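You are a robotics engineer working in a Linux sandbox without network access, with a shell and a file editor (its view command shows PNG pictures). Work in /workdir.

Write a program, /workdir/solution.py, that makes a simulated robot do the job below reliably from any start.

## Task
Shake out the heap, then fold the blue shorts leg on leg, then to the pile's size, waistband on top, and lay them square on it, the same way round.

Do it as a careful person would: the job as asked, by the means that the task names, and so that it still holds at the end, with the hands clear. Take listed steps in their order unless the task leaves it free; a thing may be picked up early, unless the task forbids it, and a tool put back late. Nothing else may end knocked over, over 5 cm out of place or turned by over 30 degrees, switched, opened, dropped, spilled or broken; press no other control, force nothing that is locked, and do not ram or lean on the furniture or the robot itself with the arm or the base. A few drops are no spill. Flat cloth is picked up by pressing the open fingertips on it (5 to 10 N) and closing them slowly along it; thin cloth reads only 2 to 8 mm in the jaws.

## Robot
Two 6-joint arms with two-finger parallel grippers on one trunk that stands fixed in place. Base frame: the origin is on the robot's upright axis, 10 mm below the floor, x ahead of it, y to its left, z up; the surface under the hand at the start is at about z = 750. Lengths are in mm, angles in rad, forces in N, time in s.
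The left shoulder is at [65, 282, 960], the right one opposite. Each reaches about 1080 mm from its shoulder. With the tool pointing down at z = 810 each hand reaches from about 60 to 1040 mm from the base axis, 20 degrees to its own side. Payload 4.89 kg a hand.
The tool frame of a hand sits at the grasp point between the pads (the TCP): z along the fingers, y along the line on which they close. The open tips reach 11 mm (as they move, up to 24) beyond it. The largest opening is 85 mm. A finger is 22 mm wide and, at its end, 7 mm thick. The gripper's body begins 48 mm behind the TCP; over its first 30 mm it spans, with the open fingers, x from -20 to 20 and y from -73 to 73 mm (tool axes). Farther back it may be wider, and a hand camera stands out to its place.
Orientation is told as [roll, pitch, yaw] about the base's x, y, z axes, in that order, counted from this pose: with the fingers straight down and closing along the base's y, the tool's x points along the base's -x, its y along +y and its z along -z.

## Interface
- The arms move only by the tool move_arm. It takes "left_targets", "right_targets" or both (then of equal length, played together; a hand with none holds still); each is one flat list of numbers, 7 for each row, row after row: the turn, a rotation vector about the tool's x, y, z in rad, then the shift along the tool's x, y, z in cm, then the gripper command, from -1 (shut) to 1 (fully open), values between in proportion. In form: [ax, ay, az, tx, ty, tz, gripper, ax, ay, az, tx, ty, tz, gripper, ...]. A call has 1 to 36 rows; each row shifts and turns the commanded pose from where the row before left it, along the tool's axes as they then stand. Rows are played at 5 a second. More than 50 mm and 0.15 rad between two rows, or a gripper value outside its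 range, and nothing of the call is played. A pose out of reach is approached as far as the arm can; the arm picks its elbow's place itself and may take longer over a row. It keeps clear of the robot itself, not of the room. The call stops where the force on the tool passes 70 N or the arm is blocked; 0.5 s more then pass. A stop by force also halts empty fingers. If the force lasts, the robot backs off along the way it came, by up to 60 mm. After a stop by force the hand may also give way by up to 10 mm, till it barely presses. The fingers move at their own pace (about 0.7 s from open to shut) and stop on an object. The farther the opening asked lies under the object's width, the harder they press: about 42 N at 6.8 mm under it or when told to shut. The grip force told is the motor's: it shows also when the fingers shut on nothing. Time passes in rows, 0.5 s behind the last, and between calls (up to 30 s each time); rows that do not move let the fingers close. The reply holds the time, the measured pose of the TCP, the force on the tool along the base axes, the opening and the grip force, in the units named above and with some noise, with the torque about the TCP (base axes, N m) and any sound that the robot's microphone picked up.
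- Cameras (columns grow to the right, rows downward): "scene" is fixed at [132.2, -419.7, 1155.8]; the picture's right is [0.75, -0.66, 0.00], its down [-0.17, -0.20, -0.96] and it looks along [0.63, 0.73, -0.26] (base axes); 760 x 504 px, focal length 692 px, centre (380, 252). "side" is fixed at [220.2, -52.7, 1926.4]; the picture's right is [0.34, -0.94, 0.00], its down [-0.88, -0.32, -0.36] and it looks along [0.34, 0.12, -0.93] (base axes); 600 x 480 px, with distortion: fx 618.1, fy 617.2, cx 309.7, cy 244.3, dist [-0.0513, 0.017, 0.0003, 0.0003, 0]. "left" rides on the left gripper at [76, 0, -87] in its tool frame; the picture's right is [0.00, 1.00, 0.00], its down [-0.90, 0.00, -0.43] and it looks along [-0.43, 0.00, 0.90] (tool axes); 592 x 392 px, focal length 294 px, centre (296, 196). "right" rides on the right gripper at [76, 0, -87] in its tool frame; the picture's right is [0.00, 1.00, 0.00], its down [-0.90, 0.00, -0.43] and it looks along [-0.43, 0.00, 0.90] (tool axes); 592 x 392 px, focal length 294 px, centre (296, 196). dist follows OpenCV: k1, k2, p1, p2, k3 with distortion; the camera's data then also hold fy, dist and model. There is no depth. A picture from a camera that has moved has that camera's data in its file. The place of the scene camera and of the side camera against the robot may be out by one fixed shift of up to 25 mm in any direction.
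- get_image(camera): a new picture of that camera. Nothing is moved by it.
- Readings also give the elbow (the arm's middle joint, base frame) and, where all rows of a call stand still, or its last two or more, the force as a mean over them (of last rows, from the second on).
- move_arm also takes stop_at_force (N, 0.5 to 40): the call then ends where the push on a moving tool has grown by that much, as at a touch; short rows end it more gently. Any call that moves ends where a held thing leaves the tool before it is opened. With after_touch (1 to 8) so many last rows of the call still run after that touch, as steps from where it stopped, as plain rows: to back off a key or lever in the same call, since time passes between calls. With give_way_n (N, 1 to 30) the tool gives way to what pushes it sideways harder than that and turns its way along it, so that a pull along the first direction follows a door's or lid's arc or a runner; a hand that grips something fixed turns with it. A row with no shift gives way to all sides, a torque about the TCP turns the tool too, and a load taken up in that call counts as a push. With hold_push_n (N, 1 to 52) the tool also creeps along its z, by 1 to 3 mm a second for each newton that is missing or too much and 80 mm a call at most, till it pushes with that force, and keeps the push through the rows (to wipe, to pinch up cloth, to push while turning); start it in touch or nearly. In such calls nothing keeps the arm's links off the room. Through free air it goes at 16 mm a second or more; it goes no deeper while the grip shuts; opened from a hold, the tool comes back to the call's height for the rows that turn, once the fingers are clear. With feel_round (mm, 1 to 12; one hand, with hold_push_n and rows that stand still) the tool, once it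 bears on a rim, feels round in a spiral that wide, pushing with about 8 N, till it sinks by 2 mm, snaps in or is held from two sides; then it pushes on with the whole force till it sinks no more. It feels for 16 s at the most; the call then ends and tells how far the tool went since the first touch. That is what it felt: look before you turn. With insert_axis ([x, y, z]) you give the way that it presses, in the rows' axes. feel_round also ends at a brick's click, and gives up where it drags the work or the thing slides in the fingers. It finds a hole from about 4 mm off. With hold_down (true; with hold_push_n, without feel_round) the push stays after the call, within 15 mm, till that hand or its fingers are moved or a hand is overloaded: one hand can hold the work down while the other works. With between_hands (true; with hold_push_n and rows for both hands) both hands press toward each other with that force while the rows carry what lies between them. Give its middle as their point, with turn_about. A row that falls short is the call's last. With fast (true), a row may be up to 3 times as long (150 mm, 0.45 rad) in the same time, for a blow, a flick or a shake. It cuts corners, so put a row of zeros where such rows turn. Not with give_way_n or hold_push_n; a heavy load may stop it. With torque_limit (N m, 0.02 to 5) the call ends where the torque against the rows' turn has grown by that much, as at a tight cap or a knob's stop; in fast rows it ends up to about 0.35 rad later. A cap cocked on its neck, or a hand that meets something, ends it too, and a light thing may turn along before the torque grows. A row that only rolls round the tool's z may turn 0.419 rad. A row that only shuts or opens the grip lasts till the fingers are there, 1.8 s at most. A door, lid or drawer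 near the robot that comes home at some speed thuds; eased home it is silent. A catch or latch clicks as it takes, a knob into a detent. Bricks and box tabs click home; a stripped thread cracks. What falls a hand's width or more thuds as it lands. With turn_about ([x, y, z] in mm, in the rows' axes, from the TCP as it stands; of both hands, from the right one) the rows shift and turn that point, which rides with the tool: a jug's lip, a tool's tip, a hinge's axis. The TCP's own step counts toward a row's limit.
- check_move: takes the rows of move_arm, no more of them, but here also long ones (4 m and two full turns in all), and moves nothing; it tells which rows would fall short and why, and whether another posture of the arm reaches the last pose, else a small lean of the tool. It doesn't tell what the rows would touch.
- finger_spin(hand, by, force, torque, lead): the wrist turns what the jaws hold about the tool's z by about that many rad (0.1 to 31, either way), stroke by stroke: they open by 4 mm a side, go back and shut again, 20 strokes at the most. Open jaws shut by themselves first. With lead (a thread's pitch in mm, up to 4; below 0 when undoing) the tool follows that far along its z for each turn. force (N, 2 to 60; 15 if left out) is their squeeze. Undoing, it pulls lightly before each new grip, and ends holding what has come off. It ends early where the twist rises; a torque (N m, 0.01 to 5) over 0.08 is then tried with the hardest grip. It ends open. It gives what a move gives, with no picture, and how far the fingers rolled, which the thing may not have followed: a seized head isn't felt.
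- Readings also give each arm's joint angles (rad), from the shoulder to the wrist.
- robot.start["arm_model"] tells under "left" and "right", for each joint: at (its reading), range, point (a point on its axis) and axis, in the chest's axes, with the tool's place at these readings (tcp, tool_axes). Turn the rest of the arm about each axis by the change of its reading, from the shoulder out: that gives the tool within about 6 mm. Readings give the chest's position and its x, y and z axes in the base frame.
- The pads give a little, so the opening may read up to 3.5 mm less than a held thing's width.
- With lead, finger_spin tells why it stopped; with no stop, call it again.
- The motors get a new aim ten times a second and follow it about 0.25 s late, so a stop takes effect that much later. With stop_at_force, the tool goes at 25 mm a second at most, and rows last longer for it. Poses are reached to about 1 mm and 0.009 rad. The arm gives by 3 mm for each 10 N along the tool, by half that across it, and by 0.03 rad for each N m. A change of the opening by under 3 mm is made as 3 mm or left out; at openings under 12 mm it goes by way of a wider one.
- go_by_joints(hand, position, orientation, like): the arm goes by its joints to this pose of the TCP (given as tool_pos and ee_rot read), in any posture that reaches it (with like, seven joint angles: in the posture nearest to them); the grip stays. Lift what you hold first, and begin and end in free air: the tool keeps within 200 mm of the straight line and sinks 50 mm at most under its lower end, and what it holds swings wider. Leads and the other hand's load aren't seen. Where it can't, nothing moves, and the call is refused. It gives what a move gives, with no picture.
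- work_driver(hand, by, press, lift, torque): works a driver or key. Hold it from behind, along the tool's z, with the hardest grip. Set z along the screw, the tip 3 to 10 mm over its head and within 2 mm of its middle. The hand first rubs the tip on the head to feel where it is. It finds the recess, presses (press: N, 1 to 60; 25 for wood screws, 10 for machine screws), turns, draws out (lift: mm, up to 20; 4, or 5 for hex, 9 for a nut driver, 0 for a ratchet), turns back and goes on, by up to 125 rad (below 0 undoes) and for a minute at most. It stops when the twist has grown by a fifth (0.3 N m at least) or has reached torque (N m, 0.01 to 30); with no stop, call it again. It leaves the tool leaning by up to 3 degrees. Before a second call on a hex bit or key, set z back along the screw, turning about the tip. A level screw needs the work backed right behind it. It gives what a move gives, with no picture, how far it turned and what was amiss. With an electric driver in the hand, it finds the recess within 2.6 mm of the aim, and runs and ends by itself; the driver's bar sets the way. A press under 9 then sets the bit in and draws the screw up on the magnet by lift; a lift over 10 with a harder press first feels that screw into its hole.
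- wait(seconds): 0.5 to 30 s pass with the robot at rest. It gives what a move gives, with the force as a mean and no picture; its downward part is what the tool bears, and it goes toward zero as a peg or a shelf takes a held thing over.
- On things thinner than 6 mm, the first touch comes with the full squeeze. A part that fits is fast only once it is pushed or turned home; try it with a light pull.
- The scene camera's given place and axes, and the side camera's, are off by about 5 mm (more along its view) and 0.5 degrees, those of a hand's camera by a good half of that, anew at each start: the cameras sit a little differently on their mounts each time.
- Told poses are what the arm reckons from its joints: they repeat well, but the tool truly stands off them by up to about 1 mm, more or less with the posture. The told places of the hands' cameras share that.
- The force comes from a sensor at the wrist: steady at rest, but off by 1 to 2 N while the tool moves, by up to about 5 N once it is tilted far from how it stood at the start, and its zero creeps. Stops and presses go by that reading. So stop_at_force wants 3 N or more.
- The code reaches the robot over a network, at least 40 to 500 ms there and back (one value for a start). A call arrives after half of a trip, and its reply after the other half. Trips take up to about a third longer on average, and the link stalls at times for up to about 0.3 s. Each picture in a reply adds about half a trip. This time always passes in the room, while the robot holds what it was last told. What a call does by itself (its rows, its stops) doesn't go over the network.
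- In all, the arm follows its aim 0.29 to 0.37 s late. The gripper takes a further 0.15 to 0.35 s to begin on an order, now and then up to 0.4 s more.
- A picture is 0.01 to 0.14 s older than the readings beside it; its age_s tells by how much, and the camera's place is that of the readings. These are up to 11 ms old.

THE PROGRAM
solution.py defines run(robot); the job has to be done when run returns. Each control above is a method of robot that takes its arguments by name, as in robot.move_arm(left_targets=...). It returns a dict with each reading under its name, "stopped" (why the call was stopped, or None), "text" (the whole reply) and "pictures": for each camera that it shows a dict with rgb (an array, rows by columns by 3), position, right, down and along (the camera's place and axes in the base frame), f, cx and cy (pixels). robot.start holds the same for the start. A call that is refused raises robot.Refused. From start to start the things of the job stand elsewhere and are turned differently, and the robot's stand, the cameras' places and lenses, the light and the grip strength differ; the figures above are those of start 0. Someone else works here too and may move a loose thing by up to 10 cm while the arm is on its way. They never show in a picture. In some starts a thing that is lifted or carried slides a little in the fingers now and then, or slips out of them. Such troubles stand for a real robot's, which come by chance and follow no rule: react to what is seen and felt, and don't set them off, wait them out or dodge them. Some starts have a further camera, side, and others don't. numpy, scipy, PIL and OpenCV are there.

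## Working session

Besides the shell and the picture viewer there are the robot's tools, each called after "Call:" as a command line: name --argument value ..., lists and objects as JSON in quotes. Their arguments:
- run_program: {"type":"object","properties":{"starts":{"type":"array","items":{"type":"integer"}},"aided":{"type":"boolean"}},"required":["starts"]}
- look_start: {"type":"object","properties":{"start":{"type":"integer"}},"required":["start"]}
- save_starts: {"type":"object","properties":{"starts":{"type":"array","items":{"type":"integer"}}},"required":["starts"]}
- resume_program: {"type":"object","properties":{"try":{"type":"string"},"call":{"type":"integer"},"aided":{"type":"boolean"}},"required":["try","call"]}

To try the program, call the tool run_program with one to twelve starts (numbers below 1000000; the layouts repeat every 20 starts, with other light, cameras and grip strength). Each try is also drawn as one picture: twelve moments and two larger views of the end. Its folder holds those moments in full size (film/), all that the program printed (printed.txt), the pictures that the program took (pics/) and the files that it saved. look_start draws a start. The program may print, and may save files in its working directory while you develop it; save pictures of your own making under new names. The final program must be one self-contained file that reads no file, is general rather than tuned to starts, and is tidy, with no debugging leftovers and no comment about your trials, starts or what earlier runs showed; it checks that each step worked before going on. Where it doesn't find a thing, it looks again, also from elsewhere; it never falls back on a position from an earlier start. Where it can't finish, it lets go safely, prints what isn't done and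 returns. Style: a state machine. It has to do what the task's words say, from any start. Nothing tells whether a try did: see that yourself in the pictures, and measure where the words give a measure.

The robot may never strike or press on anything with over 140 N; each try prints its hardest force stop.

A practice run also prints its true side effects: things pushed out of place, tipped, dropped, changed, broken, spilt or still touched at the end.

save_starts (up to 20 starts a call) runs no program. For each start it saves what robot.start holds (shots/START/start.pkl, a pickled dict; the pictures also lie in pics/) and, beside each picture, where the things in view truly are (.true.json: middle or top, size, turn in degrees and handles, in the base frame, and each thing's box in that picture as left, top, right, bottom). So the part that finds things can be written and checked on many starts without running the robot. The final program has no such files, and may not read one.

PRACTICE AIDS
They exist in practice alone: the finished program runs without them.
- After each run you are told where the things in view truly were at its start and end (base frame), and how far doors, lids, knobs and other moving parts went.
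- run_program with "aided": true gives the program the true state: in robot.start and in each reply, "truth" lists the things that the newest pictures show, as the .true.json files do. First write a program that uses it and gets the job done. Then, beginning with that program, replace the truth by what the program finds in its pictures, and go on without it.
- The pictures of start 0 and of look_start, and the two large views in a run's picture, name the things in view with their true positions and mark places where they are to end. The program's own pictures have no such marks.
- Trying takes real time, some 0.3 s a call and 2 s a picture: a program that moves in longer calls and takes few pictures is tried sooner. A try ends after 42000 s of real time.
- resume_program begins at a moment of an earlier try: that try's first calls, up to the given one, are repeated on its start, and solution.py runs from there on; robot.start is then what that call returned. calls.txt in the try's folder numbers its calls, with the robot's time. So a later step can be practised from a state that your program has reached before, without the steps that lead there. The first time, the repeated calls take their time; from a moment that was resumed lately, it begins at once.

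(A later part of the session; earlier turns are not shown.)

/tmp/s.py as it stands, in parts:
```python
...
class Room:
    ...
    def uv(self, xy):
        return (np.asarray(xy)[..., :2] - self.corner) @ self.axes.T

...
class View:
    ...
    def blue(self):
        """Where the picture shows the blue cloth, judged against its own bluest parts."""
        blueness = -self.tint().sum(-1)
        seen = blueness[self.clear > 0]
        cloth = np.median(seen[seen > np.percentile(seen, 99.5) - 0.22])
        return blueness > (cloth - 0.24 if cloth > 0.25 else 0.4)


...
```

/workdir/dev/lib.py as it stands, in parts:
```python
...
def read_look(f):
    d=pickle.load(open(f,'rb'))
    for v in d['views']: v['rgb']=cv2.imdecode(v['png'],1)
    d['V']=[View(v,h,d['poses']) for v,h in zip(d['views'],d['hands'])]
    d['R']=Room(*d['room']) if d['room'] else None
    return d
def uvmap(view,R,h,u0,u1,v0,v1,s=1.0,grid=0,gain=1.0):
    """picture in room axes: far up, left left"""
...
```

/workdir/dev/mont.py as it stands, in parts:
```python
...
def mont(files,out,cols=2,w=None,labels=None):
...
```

```bash
cd /workdir/dev; for f in e5.py e2.py e3.py e4.py hook.py fake.py lib.py looks.py mont.py brief.py mk.sh; do echo "### $f"; cat $f; done; ls ../runs | tr '\n' ' '
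```

```text
### e5.py
def survey(H):
    back=H.pose.copy(); back[:,0]=450; back[:,1]=[170,-170]; back[:,2]+=20
    H.play(glide([H.pose,back,LOOKOUT],70),(OPEN,OPEN))
    V=H.views(); H.room=find_room(V,745)
    z=H.touch(1,H.room.xy(130,880)); H.room=find_room(V,z); log('ROOM',H.room.corner,H.room.yaw,z)
def outward(ring,p,arm=45):
    i=np.argmin(distance(ring,p)); k=int(arm/CELL)
    return -left_of(unit(unit(ring[(i+k)%len(ring)]-ring[i])-unit(ring[i-k]-ring[i])))
def single(H,ring,p):
    R=H.room; o=outward(ring,p); q=p-18*o; q=q-R.axes[0]*max(R.uv(q)[0]-660,0); u,v=R.uv(q); ways=[]
    A,B=R.xy(40,870),R.xy(610,520); d=left_of(unit(B-A))
    for c in (left_of(o),o):
        e=d*np.sign(d@c)
        ways.append({1:[waypoint(q,10,c),waypoint(q,130,c),waypoint(R.xy(min(u,300),(v+870)/2),330,c+e),waypoint(A,720,e),waypoint(A+(B-A)*.45,280,e),waypoint(B,22,e)]})
    hands,keys=H.plan(ways); log('SINGLE',keys[0,1])
    if not H.pinch(hands,keys[0],60,140): H.let_go(hands); return False
    H.carry(hands,keys[1:4],70,.22); H.shake(hands); H.carry(hands,keys[4:]); H.let_go(hands); return True
def double(H,grips,width,waist,var=0):
    R=H.room; ways=[]; ahead,right=R.axes
    for pair in itertools.product(*grips):
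        for a,b in (pair,pair[::-1]):
            turn=wrap(bearing(right)-bearing(b[0]-a[0])); mid=(a[0]+b[0])/2; top=R.xy(120,720)
            if abs(turn)<1.9:
                ways.append({i:[waypoint(mid+(top-mid)*k+turned(p-mid,turn*k),h,turned(c,turn*k)) for k,h in ((0,10),(0,110),(.5,260),(1,530))] for i,(p,c) in enumerate((a,b))})
    hands,keys=H.plan(ways); log('DOUBLE',waist,keys[0].tolist())
    if not H.pinch(hands,keys[0],width): H.let_go(hands); return 0
    H.carry(hands,keys[1:],65,.2)
    def key(u,v,h,d,lean=0):
        return np.array([[*R.xy(u,v+k*d/2),R.z+h,y,*left_of(turned(lean*ahead,-y))] for k,y in zip((-1,1),keys[-1,:,3])])
    st=H.carry(hands,[key(120,720,530,420 if waist else 700)],8,stop_at_force=4); L=distance(*H.pose)
    d=L-8 if waist else max(2*np.sqrt(max((L/2)**2-175**2,0)),min(L-8,300)); log('SPAN',L,d)
    if not waist:
        H.carry(hands,[key(120,720,530,L-25)]); H.shake(hands)
    H.carry(hands,[key(120,740,530,d)])
    if not waist or var==0: H.shake(hands,times=1)
    if waist: H.carry(hands,[key(20,760,470,d),key(270,760,200,d),key(480,760,60,d,.2),key(560,760,12,d,.5)],48 if var==0 else 110,.14 if var==0 else .3)
    else: H.carry(hands,[key(20,770,470,d),key(270,750,200,d),key(560,710,18,d)])
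    H.let_go(hands,35,35*ahead if waist else (0,0)); return L
@guarded
def run(robot):
    H=Handler(robot); var=int(robot.start['left_tool_pos'][0])%2; log('VAR',var)
    survey(H); R=H.room; last='heap'; n=0; waists=0
    for step in range(8):
        m=cloth_region(H.look(),R.z+3); ring=outline(m); uv=R.uv(ring)
        D=distance(ring[::3,None],ring[None,::3]); a,b=ring[::3][list(np.unravel_index(D.argmax(),D.shape))]
        def ends(p): o=outward(ring,p); q=p-18*o; q=q-R.axes[0]*max(R.uv(q)[0]-660,0); return [(q,left_of(o)),(q,o)]
        log('STATE',last,'area',m.sum()*4,'long',D.max(),'depth',np.ptp(uv[:,0]))
        try:
            if last=='heap': single(H,ring,ring[np.argmax(distance(ring,ring.mean(0)))]); last='single'; n=1
            elif last=='single' and (n<2 or D.max()<560 and n<4):
                single(H,ring,ring[np.argmin(uv@[.85,-.52])]); n+=1
            elif last=='single': last='hems' if double(H,[ends(a),ends(b)],60,False) else last
            elif last=='hems':
                p,q=[ring[np.argmin(uv@[1,k*.5])] for k in (1,-1)]; al=unit(q-p); inw=left_of(al); log('near corners',distance(p,q))
                if distance(p,q)<160:
                    apex=ring[np.argmin(uv[:,0])]
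                    double(H,[ends(apex),ends(ring[np.argmax(distance(ring,apex))])],60,False)
                elif double(H,[[(p+16*al+12*inw,inw)],[(q-16*al+12*inw,inw)]],50,True,(var+waists)%2): last='waist'; waists+=1
            elif waists==2 or step>6: return
            else:
                p,q=[ring[np.argmin(uv@[1,k*1.])] for k in (1,-1)]
                last='hems' if double(H,[ends(p),ends(q)],60,False) else last
        except Trouble as e:
            log('TROUBLE',traceback.format_exc()[-400:]); H.let_go([0,1]); last='heap'
    H.look()
### e2.py
def resumed(robot,corner,yaw,z):
    H=Handler(robot); H.room=Room(corner,yaw,z); return H
def nearest_tip(ring,p,out):
    near=ring[distance(ring,p)<90]
    return near[np.argmax(near@out)]
def fold1(H,m):
    R=H.room; F,sh=fit_pattern(WHOLE,m,[R.yaw]); ring=outline(m); log('FIT',F.origin,F.angle,sh)
    tracks=[]
    for (s,w),ins in (((468,301),-30),((0,185),35)):
        a=F.own(nearest_tip(ring,F.at((s,-w)),-F.right+np.sign(ins)*F.up)); log('corner',a)
        w0=a[1]+10; w1=-a[1]-22; s=s+ins
        t=np.linspace(0,np.pi,9); r=(w1-w0)/2
        tracks.append([waypoint(F.at((s,w0+r*(1-np.cos(k)))),10+4*k+.62*r*np.sin(k),F.right,F.right*.5*(k/np.pi)**2) for k in t])
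    hands,keys=H.plan(tracks); log('FOLD1',hands,keys[0],keys[-1])
    H.pinch(hands,keys[0],50)
    H.carry(hands,keys[1:5],40); H.robot.get_image(camera='scene')
    H.carry(hands,keys[5:],40); H.views(); H.let_go(hands,30,35*F.right)
def fold2(H,m,G,h):
    R=H.room; F,sh=fit_pattern(HALF,m,[R.yaw]); log('FIT',F.origin,F.angle,sh)
    tracks=[]
    for w in (45,232):
        tracks.append([waypoint(F.at((275,w)),14,F.up),waypoint(F.at((250,w)),150,F.up),waypoint(F.at((200,w)),350,F.up),
            waypoint(G.at((10,w)),h+310,G.up),waypoint(G.at((10,w)),h+265,G.up),waypoint(G.at((110,w)),h+165,G.up),waypoint(G.at((200,w)),h+80,G.up,-.3*G.up),waypoint(G.at((255,w)),h+16,G.up,-.6*G.up)])
    hands,keys=H.plan(tracks,[(0,1)]); log('FOLD2',hands,keys[0],keys[-1])
    H.pinch(hands,keys[0],75); H.views()
    H.carry(hands,keys[1:3],40); H.robot.get_image(camera='scene')
    H.carry(hands,keys[3:4],40); H.robot.get_image(camera='scene'); H.views()
    H.carry(hands,keys[4:],25); H.robot.get_image(camera='scene'); H.let_go(hands,45,-30*G.up)
@guarded
def run(robot):
    H=resumed(robot,(206.92,572.37),.08,739.2); R=H.room
    fold1(H,cloth_region(H.look(),R.z+5))
    a=np.radians(-3); G=Frame(*(np.array([454,342])+137*heading(a)+154*left_of(heading(a))),a)
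    fold2(H,cloth_region(H.look(),R.z+8),G,42)
    H.look(); robot.get_image(camera='scene')
### e3.py
def resumed(robot,corner,yaw,z):
    H=Handler(robot); H.room=Room(corner,yaw,z); return H
def toe(pose,opening):
    "offset of the lowest fingertip corner from the pose's point"
    A=tool_axes(pose); c=A[:,1]*-np.sign(A[2,1])
    return c*(opening/2+7)-tip_rise(opening)*A[:,2]-11*abs(A[2,0])*UP
def fold2(H,m,G,h,var):
    R=H.room; F,sh=fit_pattern(HALF,m,[R.yaw]); log('FIT',F.origin,F.angle,sh)
    prof=[(F,275,14,0),(F,250,150,0),(F,200,350,0),(G,10,h+310,0),(G,10,h+265,0),(G,110,h+165,0),(G,200,h+80,.3),(G,255,h+16,.6)]
    top=lambda w:[waypoint(K.at((s,w)),z,K.up,-l*K.up) for K,s,z,l in prof]
    tilt=0.03
    side=[waypoint(K.at((s,245 if j>2 else 215)),z,K.right,K.right*(.9 if j>2 else tilt)) for j,(K,s,z,l) in enumerate(prof)]
    hands,keys=H.plan([top(30),top(195) if var!=1 else side],[(0,1)]); log('FOLD2',hands,keys[0],keys[-1])
    if var!=1: H.pinch(hands,keys[0],85,press=18 if var==0 else 7)
    else:
        st=keys[0].copy(); W=80; edge=R.z-1
        ring=F.own(outline(m)); we=ring[abs(ring[:,0]-275)<10,1].max(); log('edge',we)
        def at(w,o):
            p=H.pose.copy(); p[1]=keys[0,1]; p[1,:3]=np.r_[F.at((275,w)),edge]-toe(p[1],o); return p
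        st[1]=at(we+22,W)[1]; st[1,2]+=25
        H.set_down(hands,st,W)
        H.play(glide([H.pose,at(we+22,W)],10),hands=[1]); H.views(['right'])
        if var==2:
            H.play(glide([H.pose,at(we-25,W)],10),hands=[1]); H.views(['right']); ws=np.linspace(we-25,we-45,7)[1:]
        else: ws=np.linspace(we+22,we-45,7)[1:]
        os_=np.linspace(W,5,7)[1:]
        H.play(np.array([at(w,o) for w,o in zip(ws,os_)])[:3],np.c_[[W]*6,os_][:3],[1]); H.views(['right'])
        H.play(np.array([at(w,o) for w,o in zip(ws,os_)])[3:],np.c_[[W]*6,os_*(os_>6)][3:],[1])
        H.play(H.still(6),np.c_[np.array([1,1,.75,.5,.25,0])*W,[0]*6],[0],hold_push_n=7)
        for j,k in enumerate(keys): k[1,:2]+=unit(k[1,:2]-k[0,:2])*(we-50-(245 if j>2 else 215))
    H.views()
    H.carry(hands,keys[1:3],40); H.robot.get_image(camera='scene')
    H.carry(hands,keys[3:4],40); H.robot.get_image(camera='scene'); H.views()
    H.carry(hands,keys[4:],25); H.robot.get_image(camera='scene')
    if var!=1: H.let_go(hands,45,-30*G.up)
    else: H.let_go(hands,30,np.array([-30*G.up,70*G.right]))
@guarded
def run(robot):
    var={'':0,'left':1,'right':2}[''.join(robot.start.get('pictures') or [])]; log('VAR',var,time.ctime())
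    H=resumed(robot,(206.92,572.37),.08,739.2); R=H.room
    a=np.radians(-3); G=Frame(*(np.array([454,342])+137*heading(a)+154*left_of(heading(a))),a)
    fold2(H,cloth_region(H.look(),R.z+8),G,42,var)
    H.look(); robot.get_image(camera='scene')
### e4.py
def resumed(robot,corner,yaw,z):
    H=Handler(robot); H.room=Room(corner,yaw,z); return H
def slide(H,pairs,press=3,width=50):
    tracks=[[waypoint(p,6,left_of(b-a)) for p in (a,b)] for a,b in pairs]
    hands,keys=H.plan(tracks); log('SLIDE',hands,keys[0])
    H.set_down(hands,keys[0],width)
    goal=H.pose.copy(); goal[hands,:2]+=(keys[1]-keys[0])[hands,:2]
    H.play(np.r_[H.still(2),glide([H.pose,goal],15)],hands=hands,hold_push_n=press)
    up=H.pose.copy(); up[hands,2]+=70; H.carry(hands,[up])
def edge(F,ring,s,side):
    r=F.own(ring); return side*(side*r[abs(r[:,0]-s)<6,1]).max()
@guarded
def run(robot):
    H=resumed(robot,(206.92,572.37),.08,739.2); R=H.room
    m=cloth_region(H.look(),R.z+5); F,sh=fit_pattern(WHOLE,m,[R.yaw])
    slide(H,[(F.at((s,w)),F.at((s,w+85))) for s,w in ((190,-160),(410,-180))])
    ring=outline(cloth_region(H.look(),R.z+5))
    slide(H,[(F.at((s,edge(F,ring,s,-1)+22)),F.at((s,w+22))) for s,w in ((190,-252),(420,-293))])
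    ring=outline(cloth_region(H.look(),R.z+5))
    slide(H,[(F.at((70,k*110)),F.at((-15,k*215))) for k in (-1,1)],2,30)
    H.look()
### hook.py
# ---- development hooks
import time, pickle, os, traceback
_LOG=open('log.txt','a'); _T0=time.time(); _S={'truth':None,'n':0,'calls':0,'all':{}}
def log(*a):
    print(*a,file=_LOG); _LOG.flush()
np.set_printoptions(precision=2,suppress=True,linewidth=200)
class Spy:
    def __init__(s,robot): s._r=robot; s.start=robot.start; s.Refused=robot.Refused; s._t(robot.start)
    def _t(s,rep):
        for t in rep.get('truth') or []:
            if t['name']=='blue shorts': _S['truth']=t
    def move_arm(s,**k):
        rep=s._r.move_arm(**k); s._t(rep); _S['calls']+=1
        n=max(len(v) for a,v in k.items() if 'targets' in a)//7
        t=_S['truth']
        log('#%d t%.1f w%d n%d %s %s'%(_S['calls'],rep['time'],time.time()-_T0,n,{a:v for a,v in k.items() if 'targets' not in a} or '',('STOP '+rep['stopped'][:70]) if rep['stopped'] else ''),
            *['| %s %s F%s o%.1f'%(h[0],np.round(rep[h+'_tool_pos']).astype(int).tolist(),rep[h+'_contact_force'],rep[h+'_opening']) for h in HANDS if h+'_targets' in k],
            *[l[:120] for l in rep['text'].split('\n') if not l.startswith(('time','left_','right_','chest','left joints','right joints','stopped'))])
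        if t and t!=_S.get('was'): _S['was']=t; log('      T',np.array(t['own_corners']+[t['neck']]).astype(int).tolist(),t['lies_open'],t['top_z'])
        return rep
    def get_image(s,**k):
        rep=s._r.get_image(**k); s._t(rep); _S['calls']+=1; return rep
    def __getattr__(s,n):
        _S['calls']+=1
        return getattr(s._r,n)
_views=Handler.views
def _spy_views(self,hands=HANDS):
    V=_views(self,hands); _S['n']+=1
    pickle.dump(dict(views=[dict(position=v.origin,right=v.axes[0],down=v.axes[1],along=v.axes[2],f=v.f,cx=v.centre[0]+.5,cy=v.centre[1]+.5,png=cv2.imencode('.png',v.rgb.astype(np.uint8))[1]) for v in V],hands=hands,
        poses=np.array([self.measured(h) for h in HANDS]),room=self.room and (self.room.corner,self.room.yaw,self.room.z),truth=_S['truth'],call=_S['calls']),open('look%02d.pkl'%_S['n'],'wb'))
    log('LOOK',_S['n'],'call',_S['calls'])
    return V
Handler.views=_spy_views
def guarded(fn):
    def run(robot):
        try: fn(Spy(robot))
        except Exception:
            log(traceback.format_exc()); print(traceback.format_exc()[-250:])
    return run
### fake.py
"""kinematic stand-in for the robot: replays stored survey pictures, to catch code errors"""
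import sys,glob,pickle,os,json,numpy as np
sys.path.insert(0,'/workdir/dev')
from vis import load
from scipy.spatial.transform import Rotation as Rt
R0=np.diag([-1.,1,-1])
class Fake:
    class Refused(Exception): pass
    def __init__(s,st,pics=None):
        s.start=pickle.load(open(f'/workdir/shots/{st%20}/start.pkl','rb')); s.st=st; s.t=0; s.pics=pics
        s.start['truth']=json.load(open(f'/workdir/shots/{st%20}/pics/000_side.true.json'))['things']
        s.p={h:np.array(s.start[h+'_tool_pos']) for h in('left','right')}; s.R={h:R0.copy() for h in s.p}; s.o={h:85 for h in s.p}
    def move_arm(s,**k):
        r=dict(stopped=None,text=''); n=0
        for h in s.p:
            rows=np.array(k.get(h+'_targets',[])).reshape(-1,7); n=max(n,len(rows)); assert len(rows)<=36
            m=3 if k.get('fast') else 1
            assert not(k.get('fast') and 'hold_push_n' in k)
            for w in rows:
                assert np.linalg.norm(w[:3])<=.15*m and np.linalg.norm(w[3:6])<=5*m and abs(w[6])<=1,w
                s.p[h]=s.p[h]+s.R[h]@w[3:6]*10; s.R[h]=s.R[h]@Rt.from_rotvec(w[:3]).as_matrix(); s.o[h]=max(4,(w[6]+1)*42.5)
                if 'stop_at_force' in k and s.p[h][2]<756: r['stopped']='the force on the tool changed'; break
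            b=np.array([60,420 if h=='left' else -420]); a=np.arctan2(*(s.p[h][:2]-b)[::-1])
            r.update({h+'_tool_pos':s.p[h].tolist(),h+'_ee_rot':Rt.from_matrix(s.R[h]@R0).as_euler('xyz').tolist(),h+'_contact_force':[0,0,0],h+'_mean force':[0,0,0],h+'_opening':s.o[h],h+'_finger_force':0,h+'_joint angles':[-a if h=='left' else a]})
        s.t+=n*.2+.8; r['time']=s.t
        return r
    def get_image(s,camera):
        if s.pics: return dict(pictures={camera:s.pics(s,camera)})
        f=sorted(glob.glob(f'/workdir/runs/003_start{s.st}/pics/*{camera}.png')); return dict(pictures={camera:load(f[min(1,len(f)-1)])})
if __name__=='__main__':
    os.makedirs('/tmp/fk',exist_ok=True); os.chdir('/tmp/fk'); os.system('rm -f /tmp/fk/*')
    looks=[a for a in sys.argv[1:] if a.endswith('pkl')]
    def pics(s,camera):
        import cv2
        if s.p['left'][2]>1300 and s.o['left']>80 and camera=='left': s.k=getattr(s,'k',-1)+1
        d=pickle.load(open('/workdir/'+looks[min(max(getattr(s,'k',0),0),len(looks)-1)],'rb')); v=d['views'][camera=='right']; v['rgb']=cv2.imdecode(v['png'],1); return v
    for st in [a for a in sys.argv[1:] if a.isdigit()]:
        G={}; exec(compile(open('/workdir/solution.py').read(),'/workdir/solution.py','exec'),G); f=Fake(int(st),pics if looks else None); G['run'](f); print(st,'t',round(f.t))
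### lib.py
import glob,json,sys,pickle,time
sys.path.insert(0,'/workdir/dev')
from vis import load
from mont import mont
for f in sorted(glob.glob('/workdir/dev/p/*.py')): exec(compile(open(f).read(),f,'exec'))
np.set_printoptions(precision=2,suppress=True,linewidth=170)
def pose_from_cam(c):
    A=np.array([[0,1,0],[-.9028,0,-.43],[-.43,0,.9028]])
    R=np.array([c['right'],c['down'],c['along']]).T@A
    p=c['position']-R@np.array([76.4,0,-86.6]); T=Rotation.from_matrix(R@TOOL_DOWN); yaw=wrap(2*np.arctan2(*T.as_quat()[2:]))
    return np.r_[p,yaw,(Rotation.from_rotvec(-yaw*UP)*T).as_rotvec()[:2]]
def up(im): return np.ascontiguousarray(np.clip(im,0,255).astype(np.uint8)[::-1,::-1,::-1])
def px(xy): c=cell_of(xy); return (int(round(GRID.shape[1]-1-c[1])),int(round(GRID.shape[0]-1-c[0])))
def read_look(f):
    d=pickle.load(open(f,'rb'))
    for v in d['views']: v['rgb']=cv2.imdecode(v['png'],1)
    d['V']=[View(v,h,d['poses']) for v,h in zip(d['views'],d['hands'])]
    d['R']=Room(*d['room']) if d['room'] else None
    return d
def uvmap(view,R,h,u0,u1,v0,v1,s=1.0,grid=0,gain=1.0):
    """picture in room axes: far up, left left"""
    U,V=np.meshgrid(np.arange(u1,u0,-s),np.arange(v0,v1,s),indexing='ij')
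    P=np.dstack([R.xy(U,V),np.full(U.shape,R.z+h)])
    im=cv2.remap(view.rgb,view.project(P).astype(np.float32),None,cv2.INTER_CUBIC)
    im=np.ascontiguousarray(np.clip(im*gain,0,255).astype(np.uint8)[...,::-1])
    if grid:
        for u in range(int(np.ceil(u0/grid))*grid,int(u1),grid):
            for v in range(int(np.ceil(v0/grid))*grid,int(v1),grid):
                cv2.drawMarker(im,(int((v-v0)/s),int((u1-u)/s)),(0,255,255),0,5)
            cv2.putText(im,str(u),(0,int((u1-u)/s)),0,.35,(0,0,0))
        for v in range(int(np.ceil(v0/grid))*grid,int(v1),grid): cv2.putText(im,str(v),(int((v-v0)/s),10),0,.35,(0,0,0))
    return im
def why(R,pose):
    n=len(RADII); names=[]
    for h in 'LR': names+=[h+' strain '+s for s in('far','near','radius','sing','yaw')]+[f'{h} room {i}' for i in range(n)]+[f'{h} table {i}' for i in range(n-4)]+[f'{h} self {i}' for i in range(7)]
    names+=[f'mutual {i}' for i in range(n)]
    c=crowding(R,pose); return [(names[i],int(c[i])) for i in np.argsort(-c)[:3] if c[i]>1]
### looks.py
"""looks.py OUT COLS WIDTH files...: top views of saved looks with truth marks"""
from lib import *
def read_look(f):
    d=pickle.load(open(f,'rb'))
    for v in d['views']: v['rgb']=cv2.imdecode(v['png'],1)
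    d['V']=[View(v,h,d['poses']) for v,h in zip(d['views'],d['hands'])]
    d['R']=Room(*d['room']) if d['room'] else None
    return d
def top(d,marks=True,z=None):
    z=z or (d['R'].z if d['R'] else 745)+4; V=d['V']
    V=sorted(V,key=lambda v:-cv2.Laplacian(cv2.GaussianBlur(v.rgb,(0,0),.7),-1).std())
    im=V[0].plan(z)
    if len(V)>1: im=np.where(V[0].shows(z)[...,None],im,V[1].plan(z))
    im=up(255*(np.clip(im,0,255)/255)**.8)
    t=d['truth']
    if t and marks:
        for p,c in zip(t['own_corners']+[t['neck']],[(0,255,0)]*2+[(0,0,255)]*2+[(255,0,255)]): cv2.circle(im,px(p),4,c,1)
    return im
def crop(im): return im[40:450,160:660]
if __name__=='__main__':
    fs=sys.argv[4:]
    mont([crop(top(read_look(f))) for f in fs],sys.argv[1],int(sys.argv[2]),int(sys.argv[3]),[f.split('start')[1].replace('look','')[:-4] for f in fs])
### mont.py
import sys,cv2,numpy as np,os
def mont(files,out,cols=2,w=None,labels=None):
    ims=[cv2.imread(f) if isinstance(f,str) else f for f in files]
    w=w or max(i.shape[1] for i in ims)
    ims=[cv2.resize(i,(w,int(i.shape[0]*w/i.shape[1])),interpolation=cv2.INTER_CUBIC if w>i.shape[1] else cv2.INTER_AREA) for i in ims]
    h=max(i.shape[0] for i in ims)
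    o=np.zeros((h*((len(ims)+cols-1)//cols),w*cols,3),np.uint8)
    for k,i in enumerate(ims):
        i=i.copy()
        t=labels[k] if labels else (os.path.basename(files[k])[:-4] if isinstance(files[k],str) else str(k))
        cv2.putText(i,t,(3,14),0,.5,(0,0,0),3); cv2.putText(i,t,(3,14),0,.5,(0,255,255),1)
        o[k//cols*h:k//cols*h+i.shape[0],k%cols*w:k%cols*w+w]=i
    cv2.imwrite(out,o)
if __name__=='__main__':
    mont(sys.argv[4:],sys.argv[1],int(sys.argv[2]),int(sys.argv[3]))
### brief.py
"""brief.py logs...: one line per action with jaw openings"""
import sys,re
for f in sys.argv[1:]:
    print('\n==',f.split('/')[-2],end='')
    for l in open(f):
        if l.startswith('#'):
            o=[float(x) for x in re.findall(r' o([\d.]+)',l)]
            if min(o)<25: print(' '+('P' if 'hold_push' in l else '')+'/'.join('%.1f'%x for x in o if x<25)+('!' if 'STOP' in l and 'stop_at' not in l else ''),end='')
        elif l.startswith('LOOK'): print('\n L'+l.split()[1],end='')
        elif l[:4].isupper() and l[0]!=' ': print(' '+re.sub(r'(\.\d)\d+',r'\1',l.split('[')[0].strip())[:70],end='')
### mk.sh
cd /workdir; cat dev/p/*.py dev/hook.py $(for e in "$@"; do echo dev/$e.py; done) > solution.py
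002_start0 003_start20 003_start21 003_start22 003_start23 003_start24 003_start25 003_start27 003_start29 003_start31 003_start32 003_start34 003_start35 004_start20 004_start21 004_start22 004_start23 004_start24 004_start25 004_start27 004_start28 005_start28 006_start28 007_start28 008_start28 009_start40 009_start41 009_start42 009_start43 009_start44 009_start45 009_start46 009_start47 009_start48 009_start49 009_start50 009_start51 
```

View /workdir/start0/pics/000_side.png

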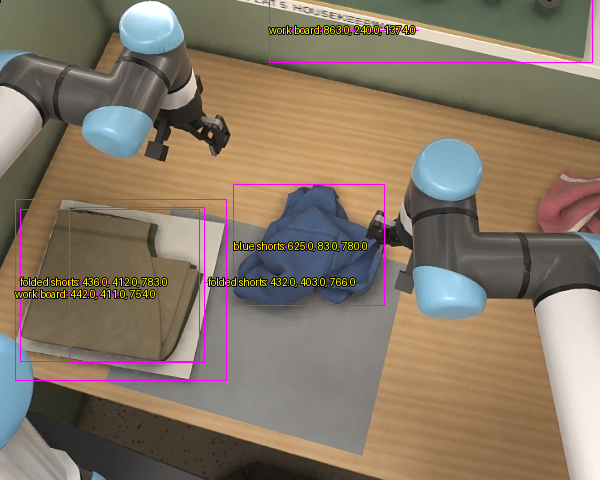

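View /workdir/start0/pics/000_scene.png

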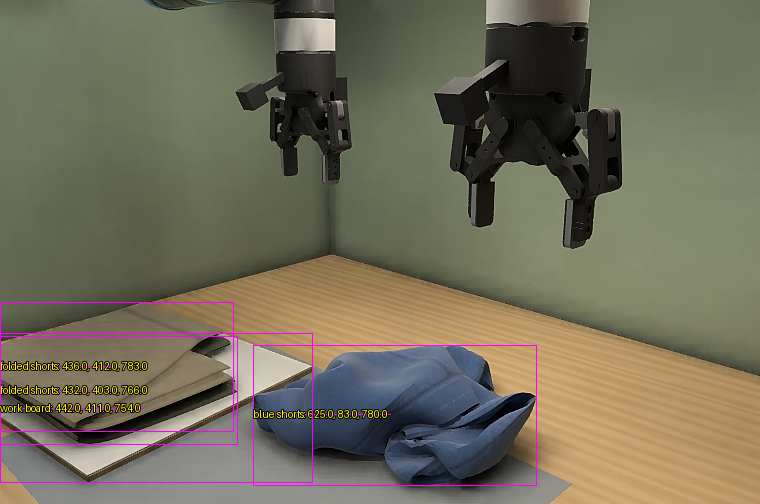

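```bash
cd /workdir/dev; python looks.py ../v/a.png 9 220 $(for s in 41 43 44 45 46 47 48 49 50; do for k in 02 03 04 05 06 07 08 09 10; do f=../runs/009_start$s/look$k.pkl; [ -f $f ] || f=../runs/009_start$s/look02.pkl; echo $f; done; done); python brief.py ../runs/009_start4[3-6]/log.txt
```

```text
== 009_start43 VAR 0
 L1 ROOM
 L2 STATE heap area 47588 long 300.3 depth 279.4 SINGLE P6.9 4.8 4.8 4.8
 L3 STATE single area 96456 long 596.1 depth 505.7 SINGLE P4.8 2.8 2.8 2.8
 L4 STATE single area 104444 long 637.7 depth 594.8 DOUBLE False P2.8/5.2 2.8/4.8 2.8/0.0 SPAN 690.0 594.7 2.8/0.0 2.8/0.0 2.8/0.0 2.8/0.0 2.8/0.0
 L5 STATE hems area 81664 long 624.4 depth 614.4 DOUBLE True P4.3/3.2 2.8/2.8 2.8/2.8 SPAN 420.0 412.0 2.8/2.8 2.8/2.8 2.8/2.8
 L6 STATE waist area 138212 long 563.0 depth 475.9 DOUBLE False P6.4/8.0 6.0/5.2 6.0/5.2 SPAN 405.7 300 6.0/5.2 6.0/5.2 6.0/5.2 6.0/5.2 6.0/5.2
 L7 STATE hems area 141368 long 562.0 depth 457.1 DOUBLE True P4.1/4.3 3.6/4.3 3.6/4.3 SPAN 264.8 256.8 3.6/4.3 3.6/4.3
 L8 STATE waist area 126956 long 524.7 depth 457.9
== 009_start44 VAR 0
 L1 ROOM
 L2 STATE heap area 40300 long 257.2 depth 230.4 SINGLE P7.6 4.3 4.3 4.3
 L3 STATE single area 69936 long 564.8 depth 452.0 SINGLE P10.1 7.2 7.2 7.2
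 L4 STATE single area 80608 long 498.8 depth 475.2 SINGLE P7.6 0.0! 0.0 0.0
 L5 STATE single area 47828 long 361.2 depth 329.6 SINGLE P14.8 9.7 9.7 9.7
 L6 STATE single area 81380 long 524.0 depth 444.0 DOUBLE False P14.4/7.6 10.4/6.8 10.4/6.8 SPAN 518.3 382.3 10.4/6.8 10.4/6.8 10.4/6.8 10.4/6.8 11.5/6.8
 L7 STATE hems area 103152 long 492.5 depth 415.5 DOUBLE False P0.0/7.6
 L8 STATE hems area 100256 long 491.1 depth 410.5 DOUBLE False P11.2/15.1! 0.0/6.5 0.0/6.5 SPAN 699.9 606.2 0.0/6.5 0.0/6.5 0.0/6.5 0.0/6.5 0.0/6.5
 L9 STATE hems area 63628 long 460.6 depth 460.9 DOUBLE False P8.3/7.2 7.6/6.5 4.3/6.5 SPAN 435.3 300 0.0/6.5 0.0/6.5 0.0/6.5 0.0/6.5 0.0/6.5
 L10
== 009_start45 VAR 1
 L1 ROOM
 L2 STATE heap area 40268 long 252.9 depth 237.2 SINGLE P4.2 3.4 3.4 3.4
 L3 STATE single area 89236 long 621.2 depth 568.0 SINGLE P6.5 2.7 2.7 2.7
 L4 STATE single area 102716 long 643.5 depth 511.3 DOUBLE False P6.5/6.5 6.1/4.2 0.0/4.2 SPAN 661.1 560.9 0.0/4.2 0.0/4.2 0.0/4.2 0.0/4.2 0.0/4.2
 L5 STATE hems area 75648 long 535.5 depth 508.0 DOUBLE False P5.7/4.6 4.9/4.2 4.9/4.2 SPAN 536.1 406.2 4.9/4.2 4.9/4.2 4.9/4.2 4.9/4.2 4.9/4.2
 L6 STATE hems area 95384 long 541.3 depth 400.4 DOUBLE True P4.2/4.2 4.2/3.4 3.4/3.0 SPAN 174.0 166.0 3.4/3.0 3.4/3.0
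 L7 STATE waist area 106628 long 537.0 depth 447.9 DOUBLE False P2.3/9.5 2.3/9.1 2.3/8.7 SPAN 334.4 300 2.3/8.7 2.3/8.7 2.3/8.7 2.3/8.7 2.3/8.7
 L8 STATE hems area 124964 long 559.2 depth 498.4 DOUBLE True P8.0/7.2 7.6/6.8 7.6/0.0 SPAN 218.3 210.3 7.6/0.0 7.6/0.0 7.6/0.0
 L9 STATE waist area 76508 long 583.7 depth 575.7
== 009_start46 VAR 1
 L1 ROOM
 L2 STATE heap area 45092 long 299.8 depth 266.7 SINGLE P6.7 4.8 4.8 4.8
 L3 STATE single area 64584 long 501.6 depth 460.5 SINGLE P10.0 7.8 7.8 7.8
 L4 STATE single area 103676 long 524.3 depth 505.6 SINGLE P6.7 3.7 3.7 3.7
 L5 STATE single area 97632 long 543.4 depth 528.5 SINGLE P6.3 5.9 5.9 5.5
 L6 STATE single area 101288 long 561.4 depth 551.0 DOUBLE False P10.0/6.3 8.9/4.8 8.9/4.8 SPAN 524.5 390.7 8.9/4.8 8.9/4.8 8.9/4.8 8.9/4.8 8.9/4.8
 L7 STATE hems area 80700 long 486.0 depth 332.4 DOUBLE True P3.7/3.0 3.3/2.2 3.3/2.2 SPAN 196.0 188.0 3.3/2.2 3.3/2.2
 L8 STATE waist area 120044 long 514.2 depth 444.2 DOUBLE False P5.9/3.7 3.3/3.7 3.3/3.7 SPAN 227.7 219.7 3.3/3.7 3.3/3.7 3.3/3.7 3.3/3.7 3.3/3.7
 L9 STATE hems area 110688 long 553.8 depth 472.7 DOUBLE False P7.0/6.3 5.9/4.4 5.9/4.4 SPAN 603.6 491.8 5.9/4.4 5.9/4.4 5.9/4.4 5.9/4.4 5.9/4.4
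 L10
```

View /workdir/v/a.png

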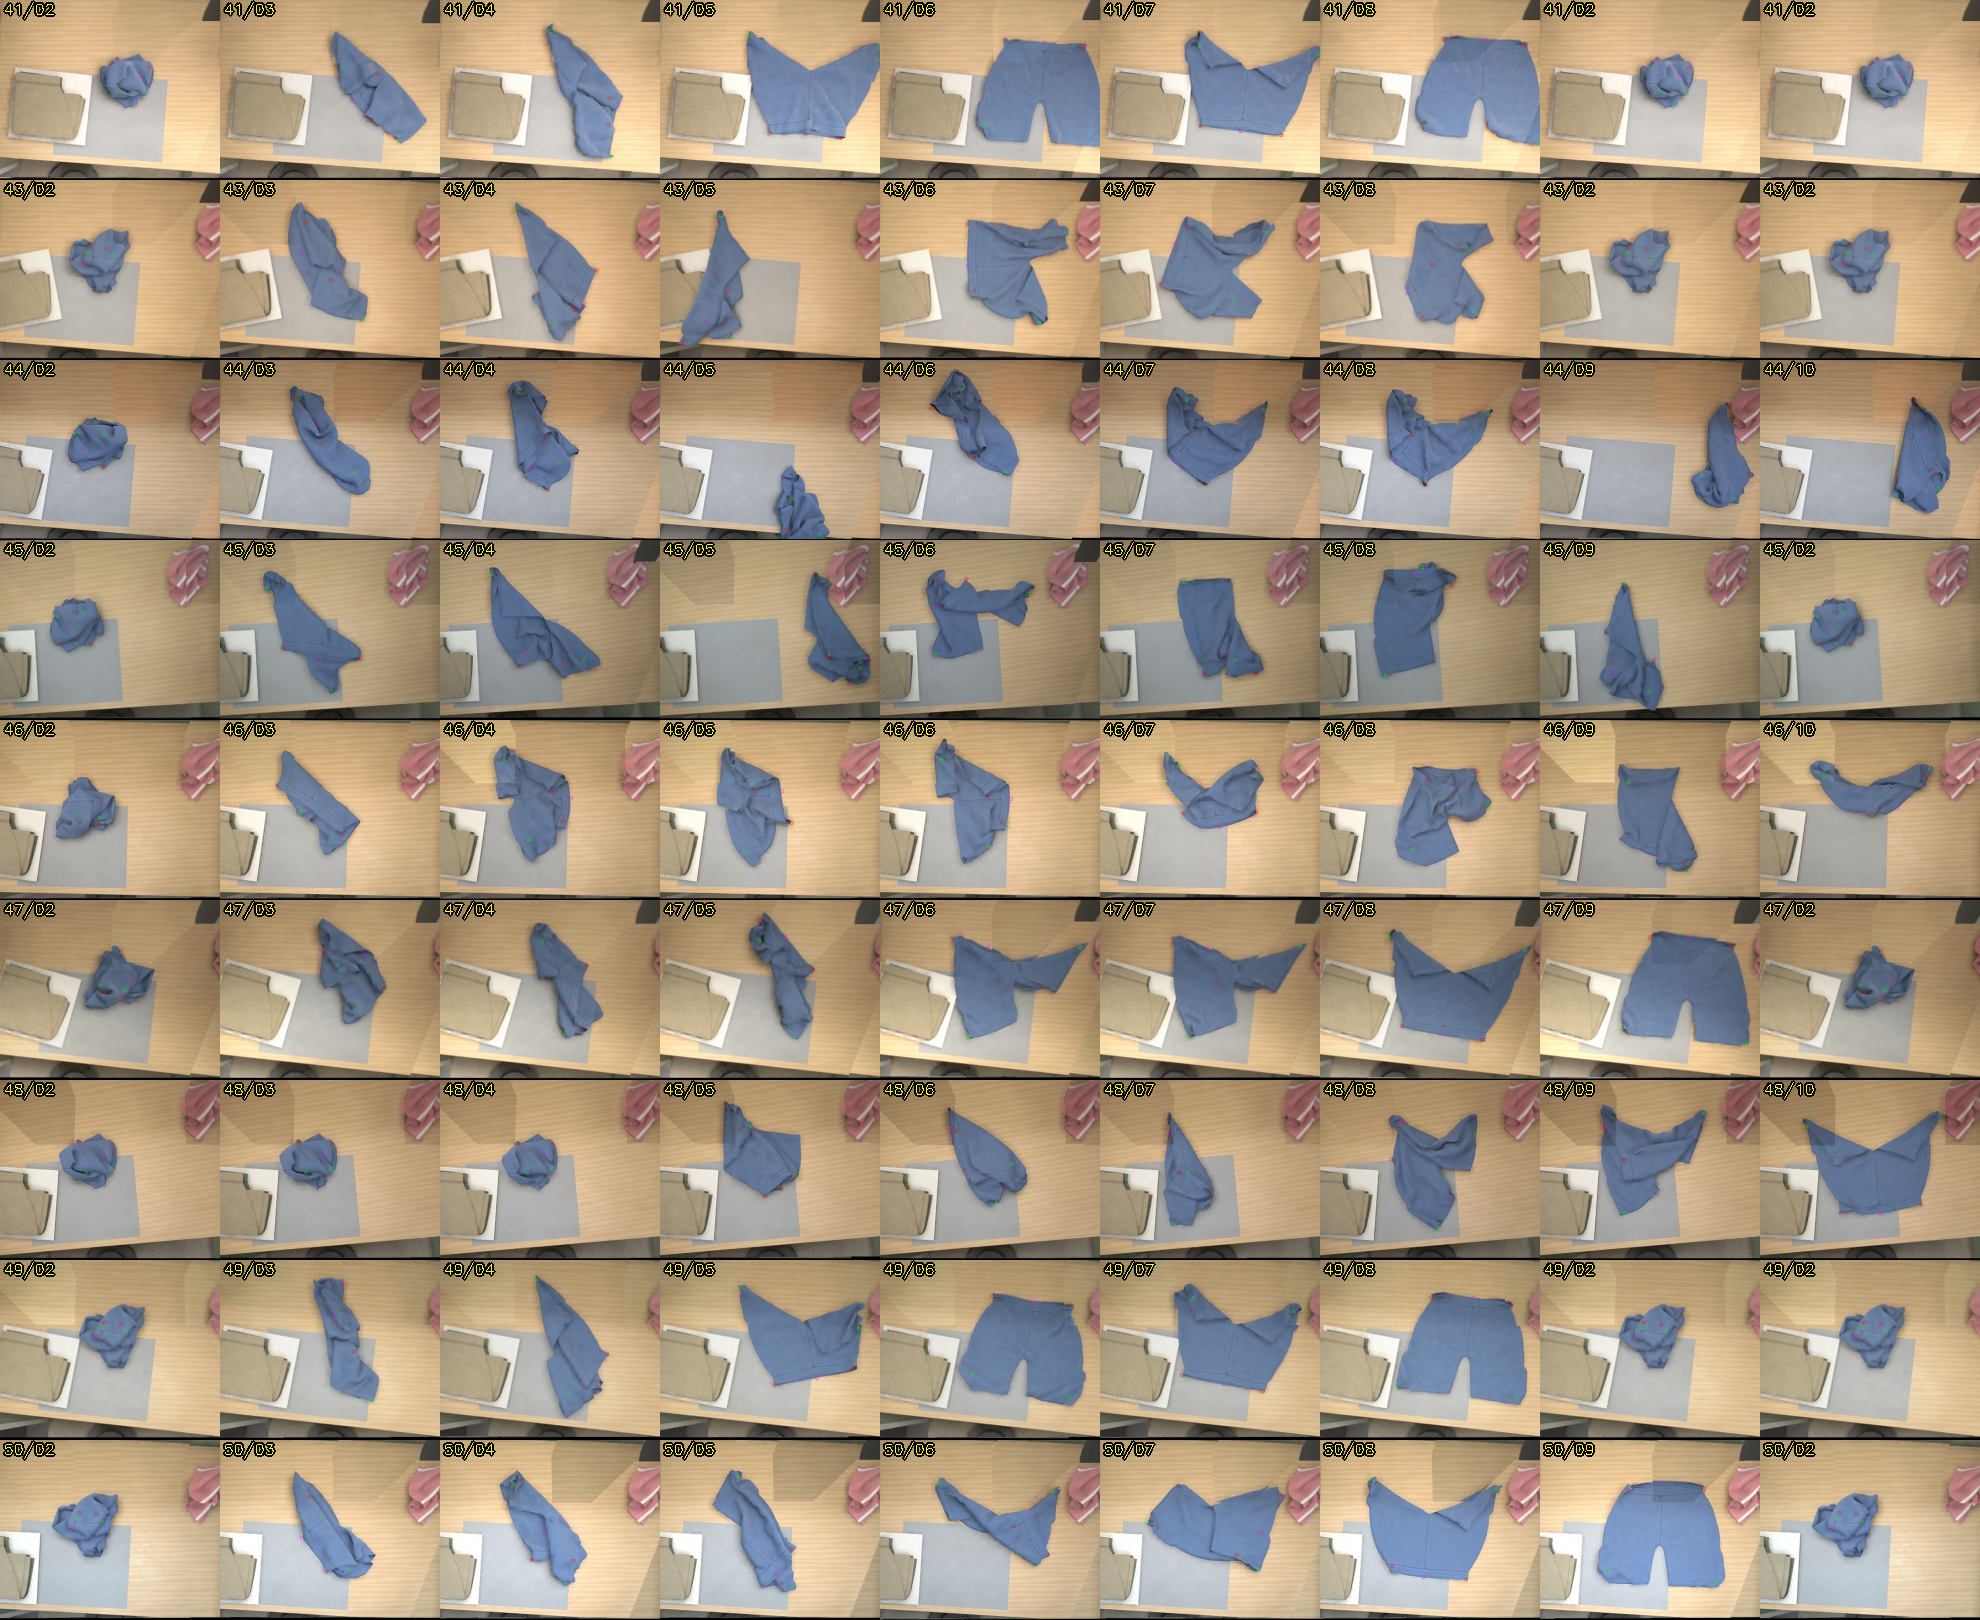

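```bash
cd /workdir/dev; cat > zoom.py <<'E'
"""zoom.py OUT COLS W pkls: contrast-raised top views of the lane, in room axes"""
from lib import *
def lane(d,box=(-20,780,380,1180),s=1.5,h=4,marks=True):
    R=d['R']; V=sorted(d['V'],key=lambda v:-cv2.Laplacian(cv2.GaussianBlur(v.rgb,(0,0),.7),-1).std())
    v=V[0]; g=np.median(v.rgb[v.blue()][:,2]) if v.blue().any() else 150
    im=uvmap(v,R,h,*box,s,gain=165/g)
    t=d['truth']
    if t and marks:
        for p,c in zip(t['own_corners']+[t['neck']],[(0,255,0)]*2+[(0,0,255)]*2+[(255,0,255)]): cv2.circle(im,lpx(R,p,box,s),4,c,1)
    for p in d.get('marks',[]): cv2.drawMarker(im,lpx(R,p,box,s),(0,255,255),0,10)
    return im
def lpx(R,p,box=(-20,780,380,1180),s=1.5):
    u,v=R.uv(p); return int((v-box[2])/s),int((box[1]-u)/s)
def label(f): return f.split('runs/')[1].replace('_start','_').replace('look','')[:-4]
if __name__=='__main__':
    fs=sys.argv[4:]
    mont([lane(read_look(f)) for f in fs],sys.argv[1],int(sys.argv[2]),int(sys.argv[3]),[label(f) for f in fs])
E
python zoom.py ../v/a.png 4 480 ../runs/009_start46/look0[3-6].pkl ../runs/009_start44/look0[3467].pkl ../runs/009_start47/look0[3-5].pkl ../runs/009_start50/look04.pkl
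```

```text
(no output)
```

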